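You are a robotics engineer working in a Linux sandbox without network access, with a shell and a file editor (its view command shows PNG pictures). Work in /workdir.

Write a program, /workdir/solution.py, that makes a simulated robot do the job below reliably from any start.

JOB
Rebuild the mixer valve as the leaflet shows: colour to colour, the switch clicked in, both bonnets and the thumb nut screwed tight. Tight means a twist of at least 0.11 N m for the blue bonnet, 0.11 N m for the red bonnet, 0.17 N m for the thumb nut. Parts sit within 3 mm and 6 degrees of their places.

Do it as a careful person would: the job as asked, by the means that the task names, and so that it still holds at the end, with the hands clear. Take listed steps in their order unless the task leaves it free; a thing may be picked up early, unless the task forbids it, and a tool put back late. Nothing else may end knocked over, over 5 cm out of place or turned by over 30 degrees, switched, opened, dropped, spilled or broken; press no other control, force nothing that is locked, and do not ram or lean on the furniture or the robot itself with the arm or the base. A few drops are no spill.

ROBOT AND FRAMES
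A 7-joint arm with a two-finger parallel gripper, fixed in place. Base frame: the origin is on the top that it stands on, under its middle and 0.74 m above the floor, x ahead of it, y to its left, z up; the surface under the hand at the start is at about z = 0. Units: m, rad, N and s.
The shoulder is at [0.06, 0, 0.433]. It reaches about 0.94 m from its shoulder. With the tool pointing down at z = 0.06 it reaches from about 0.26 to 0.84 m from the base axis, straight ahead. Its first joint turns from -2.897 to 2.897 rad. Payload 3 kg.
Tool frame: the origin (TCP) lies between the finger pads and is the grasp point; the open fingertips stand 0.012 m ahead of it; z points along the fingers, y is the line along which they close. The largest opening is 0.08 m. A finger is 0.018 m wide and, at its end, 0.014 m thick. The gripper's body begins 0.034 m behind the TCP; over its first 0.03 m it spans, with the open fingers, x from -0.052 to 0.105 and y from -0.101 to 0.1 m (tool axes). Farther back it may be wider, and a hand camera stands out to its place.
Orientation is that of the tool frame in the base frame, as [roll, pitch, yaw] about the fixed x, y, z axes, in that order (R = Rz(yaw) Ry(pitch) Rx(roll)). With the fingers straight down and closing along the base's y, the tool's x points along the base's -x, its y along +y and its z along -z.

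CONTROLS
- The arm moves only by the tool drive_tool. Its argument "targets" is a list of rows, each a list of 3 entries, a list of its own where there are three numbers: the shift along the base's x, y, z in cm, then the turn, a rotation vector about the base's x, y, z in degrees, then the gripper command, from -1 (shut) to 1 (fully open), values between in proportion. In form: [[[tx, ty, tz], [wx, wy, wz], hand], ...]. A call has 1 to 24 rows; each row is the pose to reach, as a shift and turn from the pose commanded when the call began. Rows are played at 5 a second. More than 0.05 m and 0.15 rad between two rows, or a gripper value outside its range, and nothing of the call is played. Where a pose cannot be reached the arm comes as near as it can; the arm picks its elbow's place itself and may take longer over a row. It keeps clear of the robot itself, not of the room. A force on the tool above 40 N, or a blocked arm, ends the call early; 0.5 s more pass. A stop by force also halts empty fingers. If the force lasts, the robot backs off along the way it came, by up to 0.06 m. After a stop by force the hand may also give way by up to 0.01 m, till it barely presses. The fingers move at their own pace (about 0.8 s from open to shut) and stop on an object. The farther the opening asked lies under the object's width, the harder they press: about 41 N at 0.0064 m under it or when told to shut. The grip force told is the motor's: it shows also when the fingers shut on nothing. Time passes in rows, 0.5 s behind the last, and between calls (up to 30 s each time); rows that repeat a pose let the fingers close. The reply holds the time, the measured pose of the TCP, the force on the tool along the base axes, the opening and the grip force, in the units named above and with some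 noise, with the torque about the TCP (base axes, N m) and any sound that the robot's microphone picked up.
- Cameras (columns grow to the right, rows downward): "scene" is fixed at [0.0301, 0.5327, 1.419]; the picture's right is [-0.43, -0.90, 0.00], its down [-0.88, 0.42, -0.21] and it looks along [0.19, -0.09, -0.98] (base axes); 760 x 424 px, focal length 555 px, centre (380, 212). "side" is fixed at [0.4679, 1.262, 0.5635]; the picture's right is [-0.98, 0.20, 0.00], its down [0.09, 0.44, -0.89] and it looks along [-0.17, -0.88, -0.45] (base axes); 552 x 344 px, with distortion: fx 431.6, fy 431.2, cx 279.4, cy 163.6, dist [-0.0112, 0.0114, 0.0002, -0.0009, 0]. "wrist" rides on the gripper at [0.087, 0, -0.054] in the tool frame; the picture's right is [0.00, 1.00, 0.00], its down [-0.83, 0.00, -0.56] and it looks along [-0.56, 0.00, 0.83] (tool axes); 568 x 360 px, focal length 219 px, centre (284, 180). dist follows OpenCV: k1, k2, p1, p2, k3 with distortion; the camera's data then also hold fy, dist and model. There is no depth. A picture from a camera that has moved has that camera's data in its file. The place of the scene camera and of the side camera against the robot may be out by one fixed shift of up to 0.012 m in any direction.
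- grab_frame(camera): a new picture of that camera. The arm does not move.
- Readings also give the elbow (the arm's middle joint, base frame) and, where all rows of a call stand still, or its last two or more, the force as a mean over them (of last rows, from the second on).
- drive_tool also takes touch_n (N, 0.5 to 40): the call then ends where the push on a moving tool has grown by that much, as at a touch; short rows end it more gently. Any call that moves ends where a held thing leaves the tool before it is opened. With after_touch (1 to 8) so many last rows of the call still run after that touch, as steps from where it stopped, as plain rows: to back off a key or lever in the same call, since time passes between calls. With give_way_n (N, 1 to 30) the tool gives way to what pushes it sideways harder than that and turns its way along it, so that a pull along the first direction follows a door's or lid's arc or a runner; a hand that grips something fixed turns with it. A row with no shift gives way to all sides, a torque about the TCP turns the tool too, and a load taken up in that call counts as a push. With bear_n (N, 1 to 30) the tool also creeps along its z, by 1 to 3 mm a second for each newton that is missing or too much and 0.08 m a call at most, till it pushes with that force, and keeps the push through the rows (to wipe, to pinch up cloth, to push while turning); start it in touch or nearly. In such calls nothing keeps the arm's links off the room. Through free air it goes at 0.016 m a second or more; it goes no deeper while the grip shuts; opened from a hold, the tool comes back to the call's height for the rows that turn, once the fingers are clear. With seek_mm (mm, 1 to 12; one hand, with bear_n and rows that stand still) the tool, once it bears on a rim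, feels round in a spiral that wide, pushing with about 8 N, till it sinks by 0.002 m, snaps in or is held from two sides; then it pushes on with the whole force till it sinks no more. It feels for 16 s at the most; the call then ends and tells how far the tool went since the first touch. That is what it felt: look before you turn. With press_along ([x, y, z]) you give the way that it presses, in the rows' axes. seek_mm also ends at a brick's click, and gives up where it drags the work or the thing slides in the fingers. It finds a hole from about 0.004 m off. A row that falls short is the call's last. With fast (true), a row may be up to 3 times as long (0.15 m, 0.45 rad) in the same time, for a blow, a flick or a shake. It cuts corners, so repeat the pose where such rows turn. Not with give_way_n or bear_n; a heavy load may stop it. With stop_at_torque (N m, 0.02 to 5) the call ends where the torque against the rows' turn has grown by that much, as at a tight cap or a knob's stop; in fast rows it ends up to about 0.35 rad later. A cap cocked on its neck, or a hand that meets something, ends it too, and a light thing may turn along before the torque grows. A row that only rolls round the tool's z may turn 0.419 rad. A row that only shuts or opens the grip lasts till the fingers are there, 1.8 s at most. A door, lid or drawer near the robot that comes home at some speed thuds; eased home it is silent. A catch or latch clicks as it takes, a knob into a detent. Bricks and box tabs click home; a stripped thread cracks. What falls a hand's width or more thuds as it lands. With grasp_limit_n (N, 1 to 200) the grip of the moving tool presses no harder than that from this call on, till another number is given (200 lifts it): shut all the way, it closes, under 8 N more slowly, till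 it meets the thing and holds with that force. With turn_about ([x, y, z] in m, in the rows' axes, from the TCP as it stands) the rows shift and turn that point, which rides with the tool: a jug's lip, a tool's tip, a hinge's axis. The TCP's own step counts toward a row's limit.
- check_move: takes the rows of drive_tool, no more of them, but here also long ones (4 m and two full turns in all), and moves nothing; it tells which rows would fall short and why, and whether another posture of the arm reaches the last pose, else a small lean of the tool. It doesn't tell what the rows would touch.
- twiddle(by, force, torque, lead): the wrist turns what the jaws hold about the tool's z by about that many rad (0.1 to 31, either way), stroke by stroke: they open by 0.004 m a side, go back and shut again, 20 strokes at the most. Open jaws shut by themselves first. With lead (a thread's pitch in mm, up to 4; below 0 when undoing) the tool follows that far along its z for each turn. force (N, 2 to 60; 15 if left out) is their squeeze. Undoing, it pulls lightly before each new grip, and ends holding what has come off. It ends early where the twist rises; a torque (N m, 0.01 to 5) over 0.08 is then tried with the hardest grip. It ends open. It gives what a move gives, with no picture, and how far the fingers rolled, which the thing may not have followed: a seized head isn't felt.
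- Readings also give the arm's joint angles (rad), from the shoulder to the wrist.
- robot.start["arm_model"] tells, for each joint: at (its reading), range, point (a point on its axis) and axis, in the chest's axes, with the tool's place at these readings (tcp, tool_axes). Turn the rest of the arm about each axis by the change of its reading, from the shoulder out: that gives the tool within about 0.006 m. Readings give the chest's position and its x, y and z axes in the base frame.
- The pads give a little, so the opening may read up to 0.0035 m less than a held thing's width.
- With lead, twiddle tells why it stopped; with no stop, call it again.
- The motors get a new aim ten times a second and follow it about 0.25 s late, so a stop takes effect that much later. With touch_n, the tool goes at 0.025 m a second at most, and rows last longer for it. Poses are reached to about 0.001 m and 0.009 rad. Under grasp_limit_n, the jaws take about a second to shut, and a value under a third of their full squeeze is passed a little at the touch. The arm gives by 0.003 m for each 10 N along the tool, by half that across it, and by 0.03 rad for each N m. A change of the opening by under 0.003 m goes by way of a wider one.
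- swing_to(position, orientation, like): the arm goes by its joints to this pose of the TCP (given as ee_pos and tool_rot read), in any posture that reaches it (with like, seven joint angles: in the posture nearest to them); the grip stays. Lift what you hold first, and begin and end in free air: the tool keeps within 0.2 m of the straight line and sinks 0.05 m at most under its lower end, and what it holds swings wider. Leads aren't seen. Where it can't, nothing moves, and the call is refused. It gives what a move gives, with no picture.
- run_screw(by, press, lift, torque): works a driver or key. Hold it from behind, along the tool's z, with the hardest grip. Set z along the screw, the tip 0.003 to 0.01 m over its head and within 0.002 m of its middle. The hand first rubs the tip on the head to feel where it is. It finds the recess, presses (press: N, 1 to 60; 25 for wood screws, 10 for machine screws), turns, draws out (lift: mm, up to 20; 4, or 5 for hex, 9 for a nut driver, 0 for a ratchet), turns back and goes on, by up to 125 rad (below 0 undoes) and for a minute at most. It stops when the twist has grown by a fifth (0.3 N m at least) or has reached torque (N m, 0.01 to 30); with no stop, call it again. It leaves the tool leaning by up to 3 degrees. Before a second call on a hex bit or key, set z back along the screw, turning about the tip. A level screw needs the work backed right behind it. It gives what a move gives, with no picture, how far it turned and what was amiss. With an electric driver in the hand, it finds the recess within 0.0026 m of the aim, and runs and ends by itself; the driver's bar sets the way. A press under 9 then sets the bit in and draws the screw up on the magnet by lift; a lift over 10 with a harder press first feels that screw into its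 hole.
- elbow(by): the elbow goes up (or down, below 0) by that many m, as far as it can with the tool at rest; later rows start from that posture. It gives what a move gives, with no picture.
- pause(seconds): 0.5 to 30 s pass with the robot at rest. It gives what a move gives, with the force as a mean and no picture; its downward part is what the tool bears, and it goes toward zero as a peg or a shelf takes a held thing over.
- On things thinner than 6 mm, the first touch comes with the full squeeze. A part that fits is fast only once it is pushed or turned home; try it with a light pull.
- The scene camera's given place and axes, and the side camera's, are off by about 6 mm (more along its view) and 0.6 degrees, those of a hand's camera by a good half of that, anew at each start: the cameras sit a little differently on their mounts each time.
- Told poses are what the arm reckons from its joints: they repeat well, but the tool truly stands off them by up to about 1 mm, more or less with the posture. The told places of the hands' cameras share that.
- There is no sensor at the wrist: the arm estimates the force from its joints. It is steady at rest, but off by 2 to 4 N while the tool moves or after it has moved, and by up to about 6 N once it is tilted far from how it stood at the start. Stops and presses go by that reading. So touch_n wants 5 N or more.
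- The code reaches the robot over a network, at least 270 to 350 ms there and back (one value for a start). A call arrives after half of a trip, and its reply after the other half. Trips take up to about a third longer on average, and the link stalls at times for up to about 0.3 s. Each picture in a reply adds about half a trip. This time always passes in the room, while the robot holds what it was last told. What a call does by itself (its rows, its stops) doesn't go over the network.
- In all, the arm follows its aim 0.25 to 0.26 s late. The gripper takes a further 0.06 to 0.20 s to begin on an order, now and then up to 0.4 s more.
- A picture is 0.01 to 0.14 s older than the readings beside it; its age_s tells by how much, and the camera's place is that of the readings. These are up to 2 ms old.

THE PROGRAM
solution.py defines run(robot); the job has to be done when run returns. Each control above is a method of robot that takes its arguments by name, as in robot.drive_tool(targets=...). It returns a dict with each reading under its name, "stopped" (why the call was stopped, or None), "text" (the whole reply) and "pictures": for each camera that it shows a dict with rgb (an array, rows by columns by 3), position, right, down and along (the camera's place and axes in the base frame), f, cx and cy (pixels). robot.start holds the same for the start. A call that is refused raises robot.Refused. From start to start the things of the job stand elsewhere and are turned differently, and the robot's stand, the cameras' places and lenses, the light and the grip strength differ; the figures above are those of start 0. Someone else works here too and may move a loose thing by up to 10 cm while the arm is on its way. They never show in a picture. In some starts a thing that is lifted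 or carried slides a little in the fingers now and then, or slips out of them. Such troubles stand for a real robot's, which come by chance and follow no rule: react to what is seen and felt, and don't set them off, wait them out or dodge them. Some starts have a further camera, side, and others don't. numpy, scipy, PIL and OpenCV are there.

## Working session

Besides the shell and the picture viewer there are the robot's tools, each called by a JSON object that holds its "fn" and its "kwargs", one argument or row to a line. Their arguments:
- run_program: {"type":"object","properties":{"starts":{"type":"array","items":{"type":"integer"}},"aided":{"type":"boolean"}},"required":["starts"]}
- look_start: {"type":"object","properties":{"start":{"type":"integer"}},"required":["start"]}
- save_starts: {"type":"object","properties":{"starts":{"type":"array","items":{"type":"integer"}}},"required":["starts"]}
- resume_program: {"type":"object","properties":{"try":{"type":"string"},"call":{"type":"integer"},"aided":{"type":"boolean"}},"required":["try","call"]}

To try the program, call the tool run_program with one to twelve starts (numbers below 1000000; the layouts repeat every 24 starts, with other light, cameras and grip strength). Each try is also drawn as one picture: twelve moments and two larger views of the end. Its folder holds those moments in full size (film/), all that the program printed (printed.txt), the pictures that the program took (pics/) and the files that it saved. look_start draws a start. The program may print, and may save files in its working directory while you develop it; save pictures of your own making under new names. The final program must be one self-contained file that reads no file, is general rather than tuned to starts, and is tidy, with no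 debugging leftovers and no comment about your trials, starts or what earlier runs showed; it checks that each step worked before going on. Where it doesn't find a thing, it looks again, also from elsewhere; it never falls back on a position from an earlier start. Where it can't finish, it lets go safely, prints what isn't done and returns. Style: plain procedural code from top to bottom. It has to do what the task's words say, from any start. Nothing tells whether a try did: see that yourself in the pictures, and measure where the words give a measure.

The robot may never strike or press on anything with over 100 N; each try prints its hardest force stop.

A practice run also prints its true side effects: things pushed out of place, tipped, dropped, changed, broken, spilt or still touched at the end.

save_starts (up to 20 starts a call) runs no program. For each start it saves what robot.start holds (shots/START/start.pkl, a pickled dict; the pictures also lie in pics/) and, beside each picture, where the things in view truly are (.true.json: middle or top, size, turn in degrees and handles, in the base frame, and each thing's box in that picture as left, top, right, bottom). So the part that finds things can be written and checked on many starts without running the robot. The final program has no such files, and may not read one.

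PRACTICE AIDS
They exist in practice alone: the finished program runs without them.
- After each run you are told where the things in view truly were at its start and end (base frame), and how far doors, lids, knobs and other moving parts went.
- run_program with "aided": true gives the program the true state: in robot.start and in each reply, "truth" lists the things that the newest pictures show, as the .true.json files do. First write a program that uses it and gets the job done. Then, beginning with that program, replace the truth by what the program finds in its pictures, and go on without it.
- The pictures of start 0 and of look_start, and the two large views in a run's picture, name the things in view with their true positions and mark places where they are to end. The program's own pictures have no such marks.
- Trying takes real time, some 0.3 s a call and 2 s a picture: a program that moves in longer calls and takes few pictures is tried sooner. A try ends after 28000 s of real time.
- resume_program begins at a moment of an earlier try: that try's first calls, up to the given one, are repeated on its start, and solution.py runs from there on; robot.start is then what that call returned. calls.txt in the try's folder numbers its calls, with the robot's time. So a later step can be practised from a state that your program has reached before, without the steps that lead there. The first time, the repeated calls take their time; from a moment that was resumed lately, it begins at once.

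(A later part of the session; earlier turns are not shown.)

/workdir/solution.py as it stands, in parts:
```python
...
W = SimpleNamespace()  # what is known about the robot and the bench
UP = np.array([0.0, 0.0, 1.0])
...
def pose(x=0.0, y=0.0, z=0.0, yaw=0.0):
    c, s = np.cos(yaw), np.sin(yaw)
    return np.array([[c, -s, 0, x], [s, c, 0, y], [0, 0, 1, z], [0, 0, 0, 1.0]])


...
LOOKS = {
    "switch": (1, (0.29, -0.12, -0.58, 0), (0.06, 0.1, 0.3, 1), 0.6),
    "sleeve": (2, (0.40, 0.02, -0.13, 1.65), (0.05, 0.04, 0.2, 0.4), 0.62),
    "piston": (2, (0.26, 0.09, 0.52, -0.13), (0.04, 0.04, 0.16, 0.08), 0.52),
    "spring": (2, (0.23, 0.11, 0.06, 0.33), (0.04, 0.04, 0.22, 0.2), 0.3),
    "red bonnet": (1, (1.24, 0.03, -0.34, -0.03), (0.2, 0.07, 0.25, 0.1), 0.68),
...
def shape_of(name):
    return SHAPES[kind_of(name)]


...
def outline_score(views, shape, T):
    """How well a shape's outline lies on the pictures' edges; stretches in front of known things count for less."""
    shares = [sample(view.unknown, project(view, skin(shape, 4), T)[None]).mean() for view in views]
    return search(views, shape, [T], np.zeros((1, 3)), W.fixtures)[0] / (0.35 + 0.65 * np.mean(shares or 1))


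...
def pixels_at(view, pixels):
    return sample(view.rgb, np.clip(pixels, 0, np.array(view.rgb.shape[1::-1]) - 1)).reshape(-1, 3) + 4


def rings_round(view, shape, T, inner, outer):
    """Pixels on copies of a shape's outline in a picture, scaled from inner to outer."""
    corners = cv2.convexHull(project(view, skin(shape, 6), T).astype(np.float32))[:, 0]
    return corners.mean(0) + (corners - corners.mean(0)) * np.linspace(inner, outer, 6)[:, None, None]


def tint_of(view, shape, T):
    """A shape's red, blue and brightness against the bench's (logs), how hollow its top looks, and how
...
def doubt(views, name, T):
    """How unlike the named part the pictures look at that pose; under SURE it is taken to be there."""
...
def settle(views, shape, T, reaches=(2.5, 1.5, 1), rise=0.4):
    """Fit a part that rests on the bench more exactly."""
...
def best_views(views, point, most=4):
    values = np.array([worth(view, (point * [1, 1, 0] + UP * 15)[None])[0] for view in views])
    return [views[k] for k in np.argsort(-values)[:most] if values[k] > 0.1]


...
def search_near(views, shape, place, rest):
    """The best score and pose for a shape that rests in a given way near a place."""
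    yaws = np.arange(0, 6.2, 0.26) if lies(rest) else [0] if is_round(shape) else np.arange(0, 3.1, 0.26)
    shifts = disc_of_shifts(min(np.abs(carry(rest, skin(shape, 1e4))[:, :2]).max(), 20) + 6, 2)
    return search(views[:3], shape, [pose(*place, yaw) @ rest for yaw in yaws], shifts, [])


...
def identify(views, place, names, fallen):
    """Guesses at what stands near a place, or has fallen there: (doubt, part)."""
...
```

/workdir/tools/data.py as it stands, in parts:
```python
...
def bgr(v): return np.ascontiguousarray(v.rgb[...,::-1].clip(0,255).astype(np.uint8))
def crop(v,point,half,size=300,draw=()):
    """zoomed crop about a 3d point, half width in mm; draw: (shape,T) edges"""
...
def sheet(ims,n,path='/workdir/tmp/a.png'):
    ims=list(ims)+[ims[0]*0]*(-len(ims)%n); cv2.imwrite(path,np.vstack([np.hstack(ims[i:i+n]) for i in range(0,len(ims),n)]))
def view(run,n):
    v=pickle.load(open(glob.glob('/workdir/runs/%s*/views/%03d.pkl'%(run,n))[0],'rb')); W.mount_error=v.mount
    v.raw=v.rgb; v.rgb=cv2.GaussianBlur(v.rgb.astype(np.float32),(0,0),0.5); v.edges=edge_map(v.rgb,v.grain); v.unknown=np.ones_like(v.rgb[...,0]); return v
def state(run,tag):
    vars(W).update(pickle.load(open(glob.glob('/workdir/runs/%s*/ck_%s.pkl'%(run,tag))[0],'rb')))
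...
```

{"fn": "run_program", "kwargs": {
  "starts": [61,62,63,64,65,66,67,68,69,70,71,72],
  "aided": true
}}

```text
start 61: the program ran to its end; ended at 1345 s after 532 calls; force stops 0; side effects: none; picture: runs/033_start61/film.png
truly, at the start (base frame, m): ceramic sleeve middle [0.672, 0.055, 0.015], turned -178.0 degrees; white piston middle [0.653, 0.187, 0.009], turned 171.0 degrees; flow spring middle [0.695, 0.094, 0.009], turned 170.0 degrees; steel core middle [0.627, -0.036, 0.015], turned 167.0 degrees; brass tube middle [0.826, 0.028, 0.019], turned 149.0 degrees; blue coil middle [0.574, 0.026, 0.016], turned 147.0 degrees; ceramic sleeve middle [0.483, 0.188, 0.015], turned 163.0 degrees; white piston middle [0.23, 0.06, 0.009], turned 150.0 degrees; flow spring middle [0.239, 0.136, 0.009], turned 170.0 degrees; steel core middle [0.406, 0.07, 0.015], turned -152.0 degrees; brass tube middle [0.311, 0.008, 0.019], turned 165.0 degrees; red coil middle [0.39, 0.0, 0.016], turned -156.0 degrees; steel yoke middle [0.728, -0.009, 0.009], turned -159.0 degrees; cola tile middle [0.215, -0.087, 0.014], turned 145.0 degrees; blue bonnet middle [0.579, 0.161, 0.02], turned 172.0 degrees; red bonnet middle [0.339, 0.09, 0.02], turned -163.0 degrees
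truly, at the end (base frame, m): ceramic sleeve middle [0.517, 0.072, 0.105], turned -179.0 degrees; white piston middle [0.483, 0.03, 0.099], turned 166.0 degrees; flow spring middle [0.483, 0.03, 0.117], turned 142.0 degrees; brass tube middle [0.481, -0.029, 0.117], turned 57.0 degrees; blue coil middle [0.52, -0.029, 0.114], turned 147.0 degrees; ceramic sleeve middle [0.483, 0.03, 0.105], turned 166.0 degrees; white piston middle [0.517, 0.072, 0.099], turned -148.0 degrees; flow spring middle [0.518, 0.072, 0.117], turned 168.0 degrees; steel core middle [0.519, -0.028, 0.105], turned -122.0 degrees; brass tube middle [0.52, -0.028, 0.117], turned 165.0 degrees; red coil middle [0.481, -0.028, 0.114], turned -126.0 degrees; steel yoke middle [0.5, -0.028, 0.126], turned -179.0 degrees; cola tile middle [0.501, 0.105, 0.104], turned 0.0 degrees; blue bonnet middle [0.517, 0.072, 0.113], turned 177.0 degrees; red bonnet middle [0.483, 0.03, 0.113], turned -69.0 degrees; thumb nut middle [0.5, -0.028, 0.142], turned -98.0 degrees
done True

start 62: the program ran to its end; ended at 1232 s after 504 calls; force stops 0; side effects: none; picture: runs/033_start62/film.png
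truly, at the start (base frame, m): ceramic sleeve middle [0.746, 0.086, 0.015], turned 166.0 degrees; white piston middle [0.815, 0.061, 0.009], turned -161.0 degrees; flow spring middle [0.901, 0.043, 0.009], turned 145.0 degrees; steel core middle [0.723, 0.181, 0.015], turned -160.0 degrees; brass tube middle [0.813, 0.176, 0.019], turned -150.0 degrees; blue coil middle [0.642, -0.01, 0.016], turned 159.0 degrees; ceramic sleeve middle [0.411, 0.031, 0.015], turned -156.0 degrees; white piston middle [0.312, 0.1, 0.009], turned 146.0 degrees; flow spring middle [0.351, 0.026, 0.009], turned 148.0 degrees; steel core middle [0.4, -0.039, 0.015], turned -175.0 degrees; brass tube middle [0.243, 0.056, 0.019], turned 178.0 degrees; red coil middle [0.464, 0.07, 0.016], turned -148.0 degrees; steel yoke middle [0.777, -0.126, 0.009], turned -149.0 degrees; cola tile middle [0.203, 0.085, 0.014], turned 180.0 degrees; blue bonnet middle [0.619, 0.139, 0.02], turned -175.0 degrees; red bonnet middle [0.496, 0.149, 0.02], turned 156.0 degrees
truly, at the end (base frame, m): ceramic sleeve middle [0.567, 0.072, 0.105], turned -162.0 degrees; white piston middle [0.568, 0.071, 0.099], turned 143.0 degrees; flow spring middle [0.568, 0.072, 0.117], turned 26.0 degrees; steel core middle [0.57, -0.028, 0.105], turned 172.0 degrees; brass tube middle [0.531, -0.028, 0.117], turned -150.0 degrees; blue coil middle [0.569, -0.028, 0.114], turned 128.0 degrees; ceramic sleeve middle [0.533, 0.03, 0.105], turned 174.0 degrees; white piston middle [0.533, 0.03, 0.099], turned 85.0 degrees; flow spring middle [0.533, 0.029, 0.117], turned 118.0 degrees; steel core middle [0.531, -0.028, 0.105], turned -84.0 degrees; brass tube middle [0.57, -0.028, 0.117], turned -92.0 degrees; red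 coil middle [0.531, -0.027, 0.114], turned -58.0 degrees; steel yoke middle [0.55, -0.028, 0.126], turned -180.0 degrees; cola tile middle [0.549, 0.105, 0.104], turned -180.0 degrees; blue bonnet middle [0.567, 0.072, 0.113], turned -108.0 degrees; red bonnet middle [0.533, 0.03, 0.113], turned 130.0 degrees
done True

start 63: the program ran to its end; ended at 1376 s after 581 calls; force stops 0; side effects: none; picture: runs/033_start63/film.png
truly, at the start (base frame, m): ceramic sleeve middle [0.473, -0.105, 0.015], turned -18.0 degrees; white piston middle [0.329, -0.165, 0.009], turned -6.0 degrees; flow spring middle [0.216, -0.15, 0.009], turned 14.0 degrees; steel core middle [0.456, -0.198, 0.015], turned 35.0 degrees; brass tube middle [0.29, -0.065, 0.019], turned -25.0 degrees; blue coil middle [0.415, -0.089, 0.016], turned -17.0 degrees; ceramic sleeve middle [0.672, -0.131, 0.015], turned -10.0 degrees; white piston middle [0.747, -0.296, 0.009], turned -17.0 degrees; flow spring middle [0.836, -0.103, 0.009], turned -32.0 degrees; steel core middle [0.693, -0.282, 0.015], turned -34.0 degrees; brass tube middle [0.893, -0.134, 0.019], turned -12.0 degrees; red coil middle [0.7, -0.04, 0.016], turned 21.0 degrees; steel yoke middle [0.264, -0.199, 0.009], turned 5.0 degrees; cola tile middle [0.78, -0.2, 0.014], turned 29.0 degrees; blue bonnet middle [0.464, -0.261, 0.02], turned 20.0 degrees; red bonnet middle [0.565, -0.272, 0.02], turned 19.0 degrees
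truly, at the end (base frame, m): white piston middle [0.566, -0.13, 0.099], turned -4.0 degrees; steel core middle [0.569, -0.072, 0.105], turned -145.0 degrees; brass tube middle [0.569, -0.072, 0.117], turned -54.0 degrees; blue coil middle [0.531, -0.073, 0.114], turned 13.0 degrees; ceramic sleeve middle [0.533, -0.172, 0.105], turned -11.0 degrees; white piston middle [0.533, -0.173, 0.099], turned -18.0 degrees; flow spring middle [0.566, -0.13, 0.117], turned -62.0 degrees; steel core middle [0.53, -0.073, 0.105], turned 26.0 degrees; brass tube middle [0.531, -0.072, 0.117], turned 49.0 degrees; red coil middle [0.569, -0.072, 0.114], turned -69.0 degrees; steel yoke middle [0.55, -0.073, 0.126], turned 0.0 degrees; cola tile middle [0.549, -0.205, 0.104], turned 180.0 degrees; blue bonnet middle [0.533, -0.172, 0.113], turned 54.0 degrees; red bonnet middle [0.567, -0.13, 0.113], turned 24.0 degrees; thumb nut middle [0.55, -0.072, 0.142], turned -6.0 degrees; micro switch middle [0.528, -0.12, 0.101], turned 180.0 degrees
Trouble: the switch was not between the fingers
Trouble: the nut slipped out of the fingers
done True

start 64: the program ran to its end; ended at 1293 s after 538 calls; force stops 0; side effects: none; picture: runs/033_start64/film.png
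truly, at the start (base frame, m): ceramic sleeve middle [0.637, 0.248, 0.015], turned 177.0 degrees; white piston middle [0.681, 0.171, 0.009], turned -165.0 degrees; flow spring middle [0.739, 0.375, 0.009], turned -169.0 degrees; steel core middle [0.715, 0.197, 0.015], turned 147.0 degrees; brass tube middle [0.84, 0.195, 0.019], turned -157.0 degrees; blue coil middle [0.582, 0.214, 0.016], turned 162.0 degrees; ceramic sleeve middle [0.375, 0.281, 0.015], turned 162.0 degrees; white piston middle [0.267, 0.297, 0.009], turned 163.0 degrees; flow spring middle [0.22, 0.17, 0.009], turned 144.0 degrees; steel core middle [0.332, 0.095, 0.015], turned -178.0 degrees; brass tube middle [0.166, 0.241, 0.019], turned 179.0 degrees; red coil middle [0.39, 0.156, 0.016], turned -178.0 degrees; steel yoke middle [0.748, 0.15, 0.009], turned -179.0 degrees; cola tile middle [0.231, 0.064, 0.014], turned 162.0 degrees; blue bonnet middle [0.568, 0.294, 0.02], turned -171.0 degrees; red bonnet middle [0.333, 0.229, 0.02], turned 151.0 degrees
truly, at the end (base frame, m): ceramic sleeve middle [0.517, 0.222, 0.105], turned -150.0 degrees; white piston middle [0.516, 0.222, 0.099], turned -132.0 degrees; flow spring middle [0.484, 0.18, 0.117], turned -79.0 degrees; steel core middle [0.481, 0.123, 0.105], turned 63.0 degrees; brass tube middle [0.519, 0.122, 0.117], turned 172.0 degrees; blue coil middle [0.519, 0.123, 0.114], turned 100.0 degrees; ceramic sleeve middle [0.483, 0.18, 0.105], turned 162.0 degrees; white piston middle [0.483, 0.181, 0.099], turned 103.0 degrees; flow spring middle [0.517, 0.222, 0.117], turned 151.0 degrees; steel core middle [0.52, 0.122, 0.105], turned -151.0 degrees; brass tube middle [0.48, 0.123, 0.117], turned 149.0 degrees; red coil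 middle [0.481, 0.122, 0.114], turned -149.0 degrees; steel yoke middle [0.501, 0.123, 0.126], turned 180.0 degrees; cola tile middle [0.499, 0.254, 0.104], turned 0.0 degrees; blue bonnet middle [0.517, 0.222, 0.113], turned -75.0 degrees; red bonnet middle [0.483, 0.18, 0.113], turned 124.0 degrees
Trouble: the blue coil is no longer where it was
done True

start 65: the program ran to its end; ended at 1344 s after 566 calls; force stops 0; side effects: none; picture: runs/033_start65/film.png
truly, at the start (base frame, m): ceramic sleeve middle [0.647, 0.136, 0.015], turned -172.0 degrees; white piston middle [0.736, 0.166, 0.009], turned -169.0 degrees; flow spring middle [0.697, 0.206, 0.009], turned -163.0 degrees; steel core middle [0.738, -0.007, 0.015], turned 165.0 degrees; brass tube middle [0.689, -0.021, 0.019], turned -148.0 degrees; blue coil middle [0.593, 0.01, 0.016], turned 153.0 degrees; ceramic sleeve middle [0.333, 0.125, 0.015], turned 146.0 degrees; white piston middle [0.263, 0.021, 0.009], turned 142.0 degrees; flow spring middle [0.225, 0.238, 0.009], turned -169.0 degrees; steel core middle [0.318, -0.07, 0.015], turned 152.0 degrees; brass tube middle [0.181, 0.031, 0.019], turned -143.0 degrees; red coil middle [0.318, -0.014, 0.016], turned -147.0 degrees; steel yoke middle [0.675, -0.097, 0.009], turned 152.0 degrees; cola tile middle [0.239, -0.117, 0.014], turned -162.0 degrees; blue bonnet middle [0.599, 0.091, 0.02], turned -173.0 degrees; red bonnet middle [0.377, 0.025, 0.02], turned -173.0 degrees
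truly, at the end (base frame, m): ceramic sleeve middle [0.483, 0.03, 0.105], turned -143.0 degrees; white piston middle [0.483, 0.03, 0.099], turned 130.0 degrees; flow spring middle [0.482, 0.03, 0.117], turned 167.0 degrees; steel core middle [0.481, -0.028, 0.105], turned 89.0 degrees; brass tube middle [0.48, -0.028, 0.117], turned -179.0 degrees; blue coil middle [0.519, -0.028, 0.114], turned -117.0 degrees; ceramic sleeve middle [0.517, 0.072, 0.105], turned 117.0 degrees; white piston middle [0.517, 0.072, 0.099], turned 138.0 degrees; flow spring middle [0.518, 0.072, 0.117], turned 131.0 degrees; brass tube middle [0.52, -0.028, 0.117], turned -83.0 degrees; red coil middle [0.48, -0.028, 0.114], turned -154.0 degrees; steel yoke middle [0.501, -0.028, 0.126], turned -179.0 degrees; cola tile middle [0.501, 0.105, 0.104], turned 0.0 degrees; blue bonnet middle [0.517, 0.072, 0.113], turned -167.0 degrees; red bonnet middle [0.483, 0.03, 0.113], turned -79.0 degrees; thumb nut middle [0.5, -0.028, 0.142], turned 163.0 degrees
Trouble: the switch was not between the fingers
Trouble: the red coil slipped out of the fingers
done True

start 66: the program did not end by itself; ended at 107 s after 46 calls; force stops 0; side effects: none; picture: runs/033_start66/film.png
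truly, at the start (base frame, m): ceramic sleeve middle [0.395, 0.459, 0.015], turned -165.0 degrees; white piston middle [0.407, 0.53, 0.009], turned -127.0 degrees; flow spring middle [0.564, 0.65, 0.009], turned -142.0 degrees; steel core middle [0.468, 0.568, 0.015], turned -168.0 degrees; brass tube middle [0.589, 0.449, 0.019], turned -137.0 degrees; blue coil middle [0.603, 0.338, 0.016], turned -152.0 degrees; ceramic sleeve middle [0.343, 0.326, 0.015], turned -116.0 degrees; white piston middle [0.207, 0.269, 0.009], turned -173.0 degrees; flow spring middle [0.203, 0.197, 0.009], turned -115.0 degrees; steel core middle [0.29, 0.361, 0.015], turned -114.0 degrees; brass tube middle [0.251, 0.249, 0.019], turned -147.0 degrees; red coil middle [0.422, 0.235, 0.016], turned -158.0 degrees; steel yoke middle [0.669, 0.47, 0.009], turned -150.0 degrees; cola tile middle [0.356, 0.105, 0.014], turned -99.0 degrees; blue bonnet middle [0.499, 0.43, 0.02], turned -156.0 degrees; red bonnet middle [0.314, 0.259, 0.02], turned -117.0 degrees
truly, at the end (base frame, m): ceramic sleeve middle [0.395, 0.459, 0.015], turned -165.0 degrees; white piston middle [0.407, 0.53, 0.009], turned -127.0 degrees; flow spring middle [0.564, 0.65, 0.009], turned -142.0 degrees; steel core middle [0.468, 0.568, 0.015], turned -168.0 degrees; brass tube middle [0.589, 0.449, 0.019], turned -137.0 degrees; blue coil middle [0.603, 0.338, 0.016], turned -152.0 degrees; ceramic sleeve middle [0.226, 0.363, 0.015], turned -138.0 degrees; white piston middle [0.207, 0.269, 0.009], turned -173.0 degrees; flow spring middle [0.203, 0.197, 0.009], turned -115.0 degrees; steel core middle [0.29, 0.361, 0.015], turned -114.0 degrees; brass tube middle [0.251, 0.249, 0.019], turned -147.0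 degrees; red coil middle [0.422, 0.235, 0.016], turned -158.0 degrees; steel yoke middle [0.669, 0.47, 0.009], turned -150.0 degrees; cola tile middle [0.356, 0.105, 0.014], turned -99.0 degrees; blue bonnet middle [0.499, 0.43, 0.02], turned -156.0 degrees; red bonnet middle [0.314, 0.259, 0.02], turned -117.0 degrees

start 67: the program ran to its end; ended at 1293 s after 517 calls; force stops 0; side effects: none; picture: runs/033_start67/film.png
truly, at the start (base frame, m): ceramic sleeve middle [0.509, -0.373, 0.015], turned 109.0 degrees; white piston middle [0.551, -0.429, 0.009], turned 174.0 degrees; flow spring middle [0.587, -0.441, 0.009], turned 103.0 degrees; steel core middle [0.445, -0.464, 0.015], turned 133.0 degrees; brass tube middle [0.643, -0.434, 0.019], turned 131.0 degrees; blue coil middle [0.44, -0.37, 0.016], turned 137.0 degrees; ceramic sleeve middle [0.454, -0.151, 0.015], turned 119.0 degrees; white piston middle [0.161, -0.123, 0.009], turned 98.0 degrees; flow spring middle [0.324, -0.067, 0.009], turned 131.0 degrees; steel core middle [0.251, -0.294, 0.015], turned 102.0 degrees; brass tube middle [0.253, -0.083, 0.019], turned 159.0 degrees; red coil middle [0.182, -0.304, 0.016], turned 120.0 degrees; steel yoke middle [0.519, -0.525, 0.009], turned 139.0 degrees; cola tile middle [0.19, -0.098, 0.014], turned 148.0 degrees; blue bonnet middle [0.542, -0.302, 0.02], turned 141.0 degrees; red bonnet middle [0.358, -0.25, 0.02], turned 123.0 degrees
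truly, at the end (base frame, m): ceramic sleeve middle [0.417, -0.315, 0.105], turned 125.0 degrees; white piston middle [0.362, -0.32, 0.099], turned 159.0 degrees; flow spring middle [0.363, -0.321, 0.117], turned 149.0 degrees; brass tube middle [0.32, -0.36, 0.117], turned 146.0 degrees; blue coil middle [0.348, -0.387, 0.114], turned 122.0 degrees; ceramic sleeve middle [0.363, -0.32, 0.105], turned 75.0 degrees; white piston middle [0.417, -0.314, 0.099], turned 145.0 degrees; flow spring middle [0.417, -0.315, 0.117], turned 57.0 degrees; steel core middle [0.348, -0.387, 0.105], turned 149.0 degrees; brass tube middle [0.348, -0.387, 0.117], turned 139.0 degrees; red coil middle [0.32, -0.36, 0.114], turned 135.0 degrees; steel yoke middle [0.335, -0.374, 0.126], turned 135.0 degrees; cola tile middle [0.429, -0.279, 0.104], turned -45.0 degrees; blue bonnet middle [0.417, -0.314, 0.113], turned -169.0 degrees; red bonnet middle [0.363, -0.32, 0.113], turned 16.0 degrees; thumb nut middle [0.334, -0.373, 0.142], turned -130.0 degrees
Trouble: no clear way for the arm
done True

start 68: the program ran to its end; ended at 1427 s after 602 calls; force stops 0; side effects: none; picture: runs/033_start68/film.png
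truly, at the start (base frame, m): ceramic sleeve middle [0.444, 0.117, 0.015], turned -6.0 degrees; white piston middle [0.316, -0.09, 0.009], turned -12.0 degrees; flow spring middle [0.199, -0.045, 0.009], turned 3.0 degrees; steel core middle [0.254, 0.109, 0.015], turned 32.0 degrees; brass tube middle [0.265, 0.227, 0.019], turned 31.0 degrees; blue coil middle [0.395, 0.211, 0.016], turned -11.0 degrees; ceramic sleeve middle [0.67, 0.043, 0.015], turned 9.0 degrees; white piston middle [0.761, 0.022, 0.009], turned 2.0 degrees; flow spring middle [0.716, -0.012, 0.009], turned 0.0 degrees; steel core middle [0.729, 0.06, 0.015], turned 12.0 degrees; brass tube middle [0.79, 0.221, 0.019], turned -22.0 degrees; red coil middle [0.607, 0.199, 0.016], turned -17.0 degrees; steel yoke middle [0.277, 0.055, 0.009], turned -7.0 degrees; cola tile middle [0.755, 0.1, 0.014], turned -11.0 degrees; blue bonnet middle [0.371, 0.124, 0.02], turned -8.0 degrees; red bonnet middle [0.583, 0.115, 0.02], turned 14.0 degrees
truly, at the end (base frame, m): white piston middle [0.484, 0.078, 0.099], turned 48.0 degrees; flow spring middle [0.484, 0.078, 0.117], turned 32.0 degrees; steel core middle [0.481, 0.178, 0.105], turned 4.0 degrees; brass tube middle [0.521, 0.178, 0.117], turned -30.0 degrees; blue coil middle [0.481, 0.178, 0.114], turned -41.0 degrees; ceramic sleeve middle [0.483, 0.078, 0.105], turned 10.0 degrees; white piston middle [0.518, 0.12, 0.099], turned 60.0 degrees; flow spring middle [0.517, 0.12, 0.117], turned 2.0 degrees; steel core middle [0.52, 0.178, 0.105], turned -18.0 degrees; brass tube middle [0.481, 0.178, 0.117], turned 8.0 degrees; red coil middle [0.521, 0.178, 0.114], turned 13.0 degrees; steel yoke middle [0.501, 0.178, 0.126], turned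 0.0 degrees; cola tile middle [0.5, 0.045, 0.104], turned 0.0 degrees; blue bonnet middle [0.483, 0.078, 0.113], turned 22.0 degrees; red bonnet middle [0.517, 0.12, 0.113], turned 78.0 degrees; thumb nut middle [0.5, 0.178, 0.142], turned 140.0 degrees
Trouble: the sleeve is no longer where it was
Trouble: the tile slipped out of the fingers
done True

start 69: the program ran to its end; ended at 1470 s after 638 calls; force stops 0; side effects: none; picture: runs/033_start69/film.png
truly, at the start (base frame, m): ceramic sleeve middle [0.256, -0.536, 0.015], turned 126.0 degrees; white piston middle [0.284, -0.629, 0.009], turned 79.0 degrees; flow spring middle [0.183, -0.733, 0.009], turned 60.0 degrees; steel core middle [0.224, -0.643, 0.015], turned 56.0 degrees; brass tube middle [0.325, -0.624, 0.019], turned 61.0 degrees; blue coil middle [0.097, -0.501, 0.016], turned 54.0 degrees; ceramic sleeve middle [0.353, -0.354, 0.015], turned 119.0 degrees; white piston middle [0.276, -0.279, 0.009], turned 124.0 degrees; flow spring middle [0.234, -0.103, 0.009], turned 80.0 degrees; steel core middle [0.263, -0.144, 0.015], turned 63.0 degrees; brass tube middle [0.146, -0.23, 0.019], turned 114.0 degrees; red coil middle [0.23, -0.328, 0.016], turned 62.0 degrees; steel yoke middle [0.138, -0.65, 0.009], turned 83.0 degrees; cola tile middle [0.202, -0.183, 0.014], turned 105.0 degrees; blue bonnet middle [0.161, -0.522, 0.02], turned 61.0 degrees; red bonnet middle [0.13, -0.284, 0.02], turned 78.0 degrees
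truly, at the end (base frame, m): ceramic sleeve middle [0.222, -0.417, 0.105], turned 156.0 degrees; white piston middle [0.222, -0.418, 0.099], turned 51.0 degrees; flow spring middle [0.18, -0.383, 0.117], turned 30.0 degrees; steel core middle [0.121, -0.38, 0.105], turned -32.0 degrees; brass tube middle [0.122, -0.381, 0.117], turned 33.0 degrees; blue coil middle [0.121, -0.42, 0.114], turned -39.0 degrees; ceramic sleeve middle [0.18, -0.383, 0.105], turned 120.0 degrees; white piston middle [0.18, -0.382, 0.099], turned 98.0 degrees; flow spring middle [0.222, -0.417, 0.117], turned 138.0 degrees; steel core middle [0.122, -0.419, 0.105], turned 3.0 degrees; brass tube middle [0.122, -0.419, 0.117], turned 24.0 degrees; red coil middle [0.121, -0.38, 0.114], turned 62.0 degrees; steel yoke middle [0.121, -0.4, 0.126], turned 90.0 degrees; cola tile middle [0.255, -0.399, 0.104], turned -90.0 degrees; blue bonnet middle [0.222, -0.417, 0.113], turned 96.0 degrees; red bonnet middle [0.18, -0.383, 0.113], turned 166.0 degrees
Trouble: the tube slipped out of the fingers
Trouble: the tube slipped out of the fingers
done True

start 70: the program ran to its end; ended at 238 s after 132 calls; force stops 0; side effects: none; picture: runs/033_start70/film.png
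truly, at the start (base frame, m): ceramic sleeve middle [0.648, 0.182, 0.015], turned -160.0 degrees; white piston middle [0.761, 0.177, 0.009], turned 151.0 degrees; flow spring middle [0.706, 0.174, 0.009], turned 149.0 degrees; steel core middle [0.753, 0.047, 0.015], turned 163.0 degrees; brass tube middle [0.832, 0.018, 0.019], turned -158.0 degrees; blue coil middle [0.56, 0.089, 0.016], turned -165.0 degrees; ceramic sleeve middle [0.438, 0.08, 0.015], turned 171.0 degrees; white piston middle [0.374, 0.162, 0.009], turned 152.0 degrees; flow spring middle [0.315, 0.233, 0.009], turned -157.0 degrees; steel core middle [0.248, 0.126, 0.015], turned 176.0 degrees; brass tube middle [0.167, 0.046, 0.019], turned -174.0 degrees; red coil middle [0.468, -0.074, 0.016], turned 172.0 degrees; steel yoke middle [0.656, -0.122, 0.009], turned 178.0 degrees; cola tile middle [0.244, -0.081, 0.014], turned -176.0 degrees; blue bonnet middle [0.636, -0.018, 0.02], turned 158.0 degrees; red bonnet middle [0.362, 0.074, 0.02], turned 151.0 degrees
truly, at the end (base frame, m): ceramic sleeve middle [0.648, 0.182, 0.015], turned -160.0 degrees; white piston middle [0.761, 0.177, 0.009], turned 151.0 degrees; flow spring middle [0.706, 0.174, 0.009], turned 149.0 degrees; steel core middle [0.753, 0.047, 0.015], turned 163.0 degrees; brass tube middle [0.832, 0.018, 0.019], turned -158.0 degrees; blue coil middle [0.56, 0.089, 0.016], turned -165.0 degrees; ceramic sleeve middle [0.438, 0.08, 0.015], turned 171.0 degrees; white piston middle [0.374, 0.162, 0.009], turned 152.0 degrees; flow spring middle [0.315, 0.233, 0.009], turned -157.0 degrees; steel core middle [0.248, 0.126, 0.015], turned 176.0 degrees; brass tube middle [0.167, 0.046, 0.019], turned -174.0 degrees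; red coil middle [0.468, -0.074, 0.016], turned 172.0 degrees; steel yoke middle [0.656, -0.122, 0.009], turned 178.0 degrees; cola tile middle [0.244, -0.081, 0.014], turned -176.0 degrees; blue bonnet middle [0.636, -0.018, 0.02], turned 158.0 degrees; red bonnet middle [0.362, 0.074, 0.02], turned 151.0 degrees
dead end not to be seen: sleeve

start 71: the program ran to its end; ended at 1955 s after 846 calls; force stops 0; side effects: none; picture: runs/033_start71/film.png
truly, at the start (base frame, m): ceramic sleeve middle [0.332, 0.518, 0.015], turned -170.0 degrees; white piston middle [0.377, 0.569, 0.009], turned -136.0 degrees; flow spring middle [0.447, 0.651, 0.009], turned -161.0 degrees; steel core middle [0.374, 0.63, 0.015], turned -111.0 degrees; brass tube middle [0.524, 0.566, 0.019], turned -149.0 degrees; blue coil middle [0.458, 0.455, 0.016], turned -138.0 degrees; ceramic sleeve middle [0.163, 0.312, 0.015], turned -125.0 degrees; white piston middle [0.194, 0.331, 0.009], turned -113.0 degrees; steel core middle [0.281, 0.221, 0.015], turned -142.0 degrees; brass tube middle [0.079, 0.228, 0.019], turned -130.0 degrees; red coil middle [0.262, 0.321, 0.016], turned -142.0 degrees; steel yoke middle [0.534, 0.498, 0.009], turned -162.0 degrees; cola tile middle [0.195, 0.068, 0.014], turned -101.0 degrees; blue bonnet middle [0.359, 0.444, 0.02], turned -132.0 degrees; red bonnet middle [0.222, 0.229, 0.02], turned -152.0 degrees; thumb nut middle [0.578, 0.637, 0.007], turned -172.0 degrees
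truly, at the end (base frame, m): ceramic sleeve middle [0.321, 0.363, 0.105], turned 141.0 degrees; white piston middle [0.315, 0.417, 0.099], turned 178.0 degrees; flow spring middle [0.315, 0.417, 0.117], turned 126.0 degrees; steel core middle [0.359, 0.32, 0.105], turned -70.0 degrees; brass tube middle [0.359, 0.32, 0.117], turned 166.0 degrees; blue coil middle [0.387, 0.347, 0.114], turned -154.0 degrees; ceramic sleeve middle [0.315, 0.417, 0.105], turned -110.0 degrees; white piston middle [0.321, 0.362, 0.099], turned -129.0 degrees; brass tube middle [0.387, 0.347, 0.117], turned -115.0 degrees; red coil middle [0.36, 0.321, 0.114], turned 174.0 degrees; steel yoke middle [0.374, 0.334, 0.126], turned -135.0 degrees; cola tile middle [0.28, 0.428, 0.104], turned -135.0 degrees; blue bonnet middle [0.315, 0.416, 0.113], turned -53.0 degrees; red bonnet middle [0.32, 0.363, 0.113], turned 106.0 degrees; thumb nut middle [0.373, 0.334, 0.142], turned -62.0 degrees; micro switch middle [0.355, 0.383, 0.101], turned -135.0 degrees
Trouble: the blue bonnet was not between the fingers
Trouble: the core slipped out of the fingers
Trouble: the nut slipped out of the fingers
Trouble: the nut slipped out of the fingers
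Trouble: the nut does not go in
Trouble: the nut slipped out of the fingers
done True

start 72: the program ran to its end; ended at 1589 s after 650 calls; force stops 0; side effects: none; picture: runs/033_start72/film.png
truly, at the start (base frame, m): ceramic sleeve middle [0.301, 0.427, 0.015], turned -117.0 degrees; white piston middle [0.533, 0.554, 0.009], turned -100.0 degrees; flow spring middle [0.543, 0.612, 0.009], turned -104.0 degrees; steel core middle [0.519, 0.367, 0.015], turned -145.0 degrees; brass tube middle [0.625, 0.456, 0.019], turned -106.0 degrees; blue coil middle [0.519, 0.29, 0.016], turned -161.0 degrees; ceramic sleeve middle [0.238, 0.389, 0.015], turned -104.0 degrees; white piston middle [0.165, 0.292, 0.009], turned -166.0 degrees; flow spring middle [0.059, 0.28, 0.009], turned -160.0 degrees; steel core middle [0.193, 0.382, 0.015], turned -135.0 degrees; brass tube middle [0.153, 0.21, 0.019], turned -132.0 degrees; red coil middle [0.478, 0.203, 0.016], turned -158.0 degrees; steel yoke middle [0.629, 0.378, 0.009], turned -145.0 degrees; cola tile middle [0.284, 0.05, 0.014], turned -133.0 degrees; blue bonnet middle [0.434, 0.453, 0.02], turned -151.0 degrees; red bonnet middle [0.298, 0.201, 0.02], turned -102.0 degrees
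truly, at the end (base frame, m): ceramic sleeve middle [0.356, 0.328, 0.105], turned -103.0 degrees; white piston middle [0.35, 0.38, 0.099], turned -124.0 degrees; flow spring middle [0.35, 0.381, 0.117], turned -89.0 degrees; steel core middle [0.395, 0.285, 0.105], turned -157.0 degrees; brass tube middle [0.395, 0.285, 0.117], turned -121.0 degrees; blue coil middle [0.422, 0.312, 0.114], turned 153.0 degrees; ceramic sleeve middle [0.35, 0.381, 0.105], turned -140.0 degrees; white piston middle [0.355, 0.328, 0.099], turned 150.0 degrees; flow spring middle [0.356, 0.328, 0.117], turned 155.0 degrees; steel core middle [0.422, 0.312, 0.105], turned -147.0 degrees; brass tube middle [0.422, 0.312, 0.117], turned -30.0 degrees; red coil middle [0.395, 0.285, 0.114], turned -143.0 degrees; steel yoke middle [0.409, 0.299, 0.126], turned -135.0 degrees; cola tile middle [0.315, 0.393, 0.104], turned -135.0 degrees; blue bonnet middle [0.35, 0.381, 0.113], turned 27.0 degrees; red bonnet middle [0.356, 0.327, 0.113], turned -110.0 degrees
Trouble: the piston was not between the fingers
Trouble: the nut slipped out of the fingers
done True
```

```bash
cd /workdir; ls -la runs/033_start66; cat runs/033_start66/printed.txt; cat runs/033_start66/dev.txt | cut -c1-200; tail -5 runs/033_start66/calls.txt; echo; cat runs/033_start70/dev.txt | cut -c1-200; dmesg 2>/dev/null | tail -5; free -m
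```

```text
total 22024
drwxr-xr-x   5 agent agent     4096 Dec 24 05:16 .
drwxr-xr-x 100 agent agent     4096 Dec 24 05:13 ..
-rw-r--r--   1 agent agent      919 Jan  1  1970 calls.txt
-rw-r--r--   1 agent agent  1407035 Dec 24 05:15 ck_s.pkl
-rw-r--r--   1 agent agent      647 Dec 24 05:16 dev.txt
drwxr-xr-x   2 agent agent     4096 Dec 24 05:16 film
-rw-r--r--   1 agent agent  1383163 Jan  1  1970 film.png
-rw-r--r--   1 agent agent 19640641 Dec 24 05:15 first_views.pkl
drwxr-xr-x   2 agent agent     4096 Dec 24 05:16 pics
-rw-r--r--   1 agent agent        0 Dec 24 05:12 printed.txt
-rw-r--r--   1 agent agent    85815 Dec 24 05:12 solution.py
drwxr-xr-x   2 agent agent     4096 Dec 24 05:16 views
[14 21] valve [479.15 298.53  90.09] -135.11 [ 0.83 -0.83 -0.76  0.2  -0.21 -0.14] [ 1.01 -0.08 -1.03  0.55 -0.11 -0.22] 0.7208947427391609
[32 50] survey 16 [] (3.1, 'nut')
[32 50] clear sleeve
[36 88]   there sleeve [-0.39 -0.24 -0.01] match 0.73 doubt 1.2
[39 93]   between [ 0.02 -0.15  0.46] z -0.53 match 0.75
[40 94]   shut 17.8 32.2 [1.5 1.2 1.7]
[41 94]   in hand [-0.28  0.1   0.02] match 0.68 foot [-6.85  0.1  28.41] axis [49.13  0.  ]
[41 94]   carry [92. 92. 92. 78. 78. 78. 78. 78. 78. 67.]
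[42 99]   carried [ 0.16 -0.22 -0.48] [-0.28  0.01  0.25 -0.02 -0.15  0.12  0.07]
[44 103]   down False [ 0.11  0.16 -0.6 ] [-0.1 -0.2  4. ]
42 98.7 s drive_tool
43 100.5 s drive_tool
44 103.0 s drive_tool
45 105.1 s drive_tool
46 107.0 s drive_tool

[18 28] valve [499.58 -27.69  89.75] -179.93 [-1.25 -2.91  1.57  0.1  -0.17  0.04] [-1.79 -1.88  2.95  0.53  0.45  0.5 ] 0.5039707000159228
[40 59] survey 18 ['sleeve', 'piston', 'piston', 'blue coil'] (7.5, 'sleeve')
[71 128] survey 32 ['sleeve', 'piston', 'piston'] (11.6, 'blue coil')
[101 184] survey 46 ['sleeve', 'piston', 'piston'] (11.6, 'blue coil')
[129 231] survey 59 ['sleeve'] (12.7, 'piston')
[129 231] DEAD END not to be seen: sleeve
               total        used        free      shared  buff/cache   available
Mem:            3984         381        2827          13        1018        3603
Swap:              0           0           0
```

```bash
cd /workdir; cat > tmp/t40.py <<'EOF'
import sys; sys.path.insert(0,'/workdir/tools')
from data import *
import solution
solution.dev=lambda *a:None
state('033_start70','x')
import os
ns=sorted(int(f[:3]) for f in os.listdir('runs/033_start70/views'))
vs=[view('033_start70',n) for n in ns]
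print(ns[:12],len(ns),W.bench_tint)
for p in W.loose: print(p.name,p.pose[:3,3].round(),round(p.unlike,1))
sheet([bgr(v) for v in (vs[0],vs[2],vs[8],vs[12])],2)
EOF
python3 tmp/t40.py
```

```text
[2, 4, 6, 8, 10, 12, 14, 16, 18, 20, 22, 24] 61 [-0.17 -0.18]
tile [243. -81.  -0.] 0.2
switch [384.   5.  -0.] 1.0
tube [832.  19.  -0.] 1.6
blue bonnet [636. -18.  -0.] 1.6
red bonnet [361.  74.  -1.] 2.0
nut [731. -47.  -0.] 2.2
yoke [ 655. -121.   -0.] 2.8
tube [166.  46.  -0.] 3.3
core [247. 126.   0.] 0.4
red coil [468. -74.  -1.] 7.3
sleeve [436.  80.   0.] 7.5
core [753.  48.   0.] 1.9
spring [314. 232.   0.] 3.0
spring [652. 190.  -0.] 7.4
blue coil [560.  90.  -1.] 11.6
piston [373. 163.  -0.] 10.4
piston [760. 178.  -0.] 12.7
```

View /workdir/tmp/a.png

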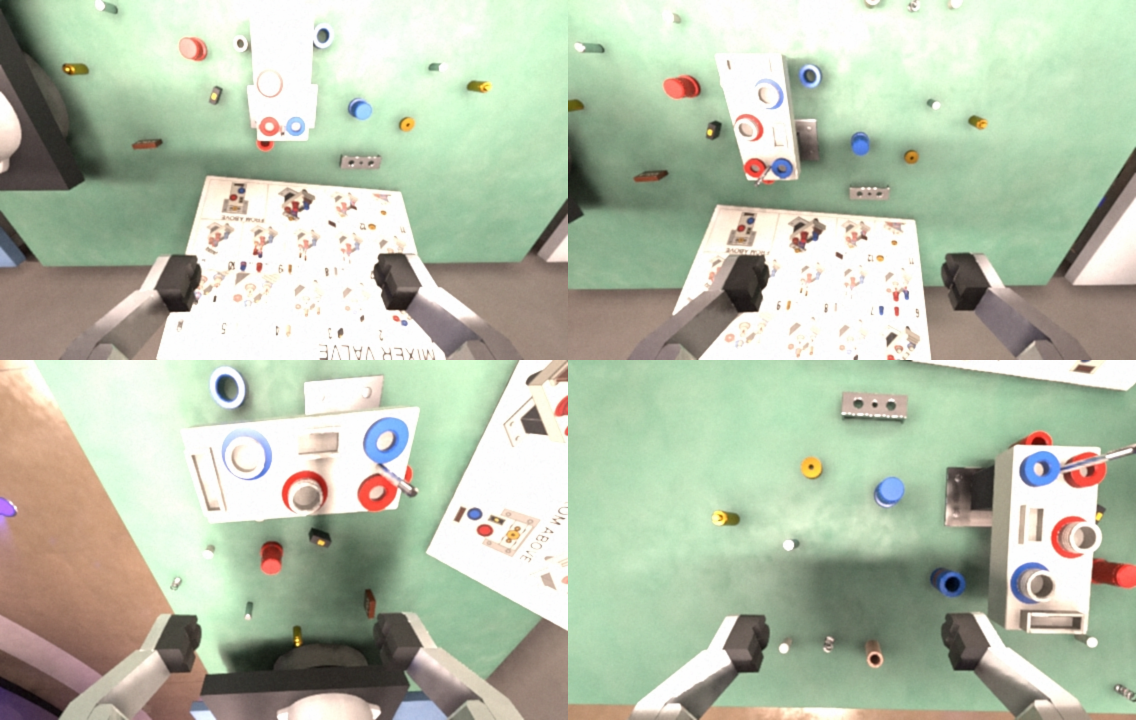

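```bash
cd /workdir; cat > tmp/t41.py <<'EOF'
import sys; sys.path.insert(0,'/workdir/tools')
from data import *
import solution
solution.dev=lambda *a:None
state('033_start70','x'); m=W.mount_error
import os
ns=sorted(int(f[:3]) for f in os.listdir('runs/033_start70/views'))
vs=[view('033_start70',n) for n in ns]; W.mount_error=m
ims=[]
for name,xy in (('sleeve',(648,182)),('sleeve',(438,80)),('piston',(761,177)),('piston',(374,162)),('spring',(706,174)),('blue coil',(560,89))):
    T=pose(*xy); near=best_views(vs[:34],T[:3,3]); sh=shape_of(name); T=settle(near,sh,search_near(near,sh,T[:3,3],np.eye(4))[1])[0]
    print(name,T[:3,3],LOOKS[name][1],'outline %.2f/%.2f'%(outline_score(near,sh,T),LOOKS[name][3]),'doubt %.1f'%doubt(near,name,T))
    for v in near: print('    ',tint_of(v,sh,T),np.median(pixels_at(v,rings_round(v,sh,T,1.5,2.2)),0),pixels_at(v,rings_round(v,sh,T,.1,.8)).mean(0))
    ims+=[crop(v,T[:3,3]+UP*15,30,180) for v in near]
    print('   ',[(round(u,1),p.name) for u,p in identify(vs[:34],T[:3,3]*[1,1,0],set(LOOKS),False)])
sheet(ims,8)
EOF
python3 tmp/t41.py; cat tmp/t30.py
```

```text
sleeve [647.93 182.78   0.9 ] (0.4, 0.02, -0.13, 1.65) outline 0.47/0.62 doubt 13.9
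     [ 0.27  0.06 -0.25  1.07  0.  ] [207.47 245.46 204.92] [190.83 171.84 151.4 ]
     [ 0.28  0.05 -0.25  0.87  0.  ] [217.15 257.11 214.03] [200.99 180.43 157.98]
     [ 0.28  0.05 -0.23  0.93  0.03] [221.87 258.12 218.65] [207.09 184.97 162.4 ]
     [ 0.33  0.03 -0.02  1.27  0.06] [153.36 171.3  146.02] [180.11 153.47 131.62]
    [(np.float64(14.6), 'sleeve'), (np.float64(34.4), 'spring'), (np.float64(48.2), 'core')]
sleeve [436.46  79.97   0.22] (0.4, 0.02, -0.13, 1.65) outline 0.60/0.62 doubt 10.5
     [ 0.19  0.07 -0.22  0.9   0.04] [165.28 189.43 159.7 ] [144.76 142.46 126.72]
     [ 0.3   0.01 -0.34  1.76  0.07] [108.67 120.78 102.56] [91.   79.86 66.9 ]
     [ 0.29  0.06 -0.3   1.59  0.04] [208.78 238.74 199.67] [180.22 160.21 141.74]
     [ 0.24  0.08 -0.12  1.09  0.03] [187.77 217.37 182.79] [188.29 175.93 158.66]
    [(np.float64(10.0), 'sleeve'), (np.float64(19.2), 'core'), (np.float64(18.4), 'spring')]
piston [760.76 178.77   0.36] (0.26, 0.09, 0.52, -0.13) outline 0.27/0.52 doubt 40.9
     [ 0.18  0.12  0.   -0.01  0.03] [222.23 257.72 219.45] [239.33 237.51 221.68]
     [ 0.18  0.13  0.08 -0.01  0.  ] [208.71 248.32 206.62] [244.38 241.09 228.48]
     [ 0.16  0.12 -0.05 -0.01  0.  ] [210.7  250.25 208.73] [215.77 218.39 203.96]
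     [ 0.17  0.17  0.17 -0.01  0.07] [211.38 234.07 200.67] [255.12 255.55 252.7 ]
    [(np.float64(15.6), 'spring'), (np.float64(40.3), 'piston'), (np.float64(44.4), 'core')]
piston [373.96 161.7    0.45] (0.26, 0.09, 0.52, -0.13) outline 0.28/0.52 doubt 40.0
     [ 0.16  0.15  0.01 -0.    0.02] [220.03 257.2  216.63] [234.01 235.35 227.23]
     [ 0.17  0.18  0.12 -0.01  0.05] [222.49 251.57 213.53] [258.26 258.59 257.13]
     [ 0.17  0.17  0.22 -0.02  0.04] [189.6  216.98 183.55] [246.47 247.16 242.89]
     [ 0.17  0.16  0.05 -0.    0.01] [212.49 250.47 209.01] [236.01 236.86 230.74]
    [(np.float64(18.2), 'spring'), (np.float64(40.5), 'piston'), (np.float64(45.1), 'core')]
spring [705.15 175.21   0.2 ] (0.23, 0.11, 0.06, 0.33) outline 0.19/0.30 doubt 17.3
     [ 0.18  0.09 -0.2   0.02  0.01] [214.19 256.43 214.17] [193.86 191.67 174.92]
     [ 0.18  0.09 -0.24 -0.07  0.01] [213.12 255.   212.98] [185.52 183.58 167.75]
     [ 0.25  0.1   0.14 -0.01  0.04] [118.15 134.48 113.98] [152.91 140.74 129.27]
     [ 0.18  0.16  0.24 -0.11  0.04] [172.93 197.29 166.43] [231.99 228.47 223.1 ]
    [(np.float64(17.3), 'spring'), (np.float64(40.5), 'piston'), (np.float64(44.3), 'core')]
blue coil [559.68  89.71  -0.44] (-0.11, 0.61, -0.54, 1.55) outline 0.65/0.68 doubt 11.9
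     [ 0.05  0.33 -0.4   1.83  0.08] [223.78 255.46 227.85] [138.4  155.67 179.4 ]
     [ 0.09  0.32 -0.44  1.34  0.04] [190.7  217.73 184.72] [115.78 125.47 143.11]
     [ 0.11  0.18 -0.43  0.86  0.13] [240.48 257.9  234.93] [152.76 161.91 162.02]
     [ 0.12  0.21 -0.4   1.21  0.06] [222.17 250.1  215.19] [146.87 155.02 158.66]
    [(np.float64(12.4), 'blue coil'), (np.float64(41.7), 'red coil'), (np.float64(51.7), 'yoke')]
import sys; sys.path.insert(0,'/workdir/tools')
from data import *
import solution
solution.dev=lambda *a:None
fs=files()[int(sys.argv[1])::2]; ims=[]
for f in fs:
    d=load(f); views=d['cal']+d['views']; middle=carry(W.valve.pose,[0,-70,0]); wanted=[n for n in LOOKS for _ in range(LOOKS[n][0])]
    t=time.time(); miss=find_parts(views,bench_cells(middle,420,260,4),wanted,SURE/2)
    wrong=[(n,c) for n,c,y in d['true'] if n in LOOKS and not any(p.name==n and np.linalg.norm(p.pose[:2,3]-c[:2])<4 for p in W.loose)]
    G=sorted(W.guesses,key=lambda g:g[0])
    free=[(u,p) for u,p in G if not any(touches(q,middle_of(p),8) for q in W.loose) and distance_to(VALVE, carry(inverse(W.valve.pose) @ p.pose, p.hull)).min() > -0.5][:1]
    swap=[(round(float(u-q.unlike),1),q.name,p.name) for u,p in G for q in W.loose if q.name!=p.name and apart(q.pose,p.pose)<5]
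    print(f.split('/')[-2][4:],miss,wrong,[round(float(p.unlike),1) for p in W.loose if p.name=='spring'],max((round(float(p.unlike),1),p.name) for p in W.loose),'free',[(round(float(u),1),p.name) for u,p in free],'swap',min(swap),flush=True)
    for u,p in free:
        if u<SURE: ims+=[crop(v,middle_of(p),40,150,[(p.shape,p.pose)]) for v in (best_views(views,middle_of(p))*2)[:2]]
if ims: sheet(ims,8,'tmp/%s.png'%'ab'[int(sys.argv[1])])
```

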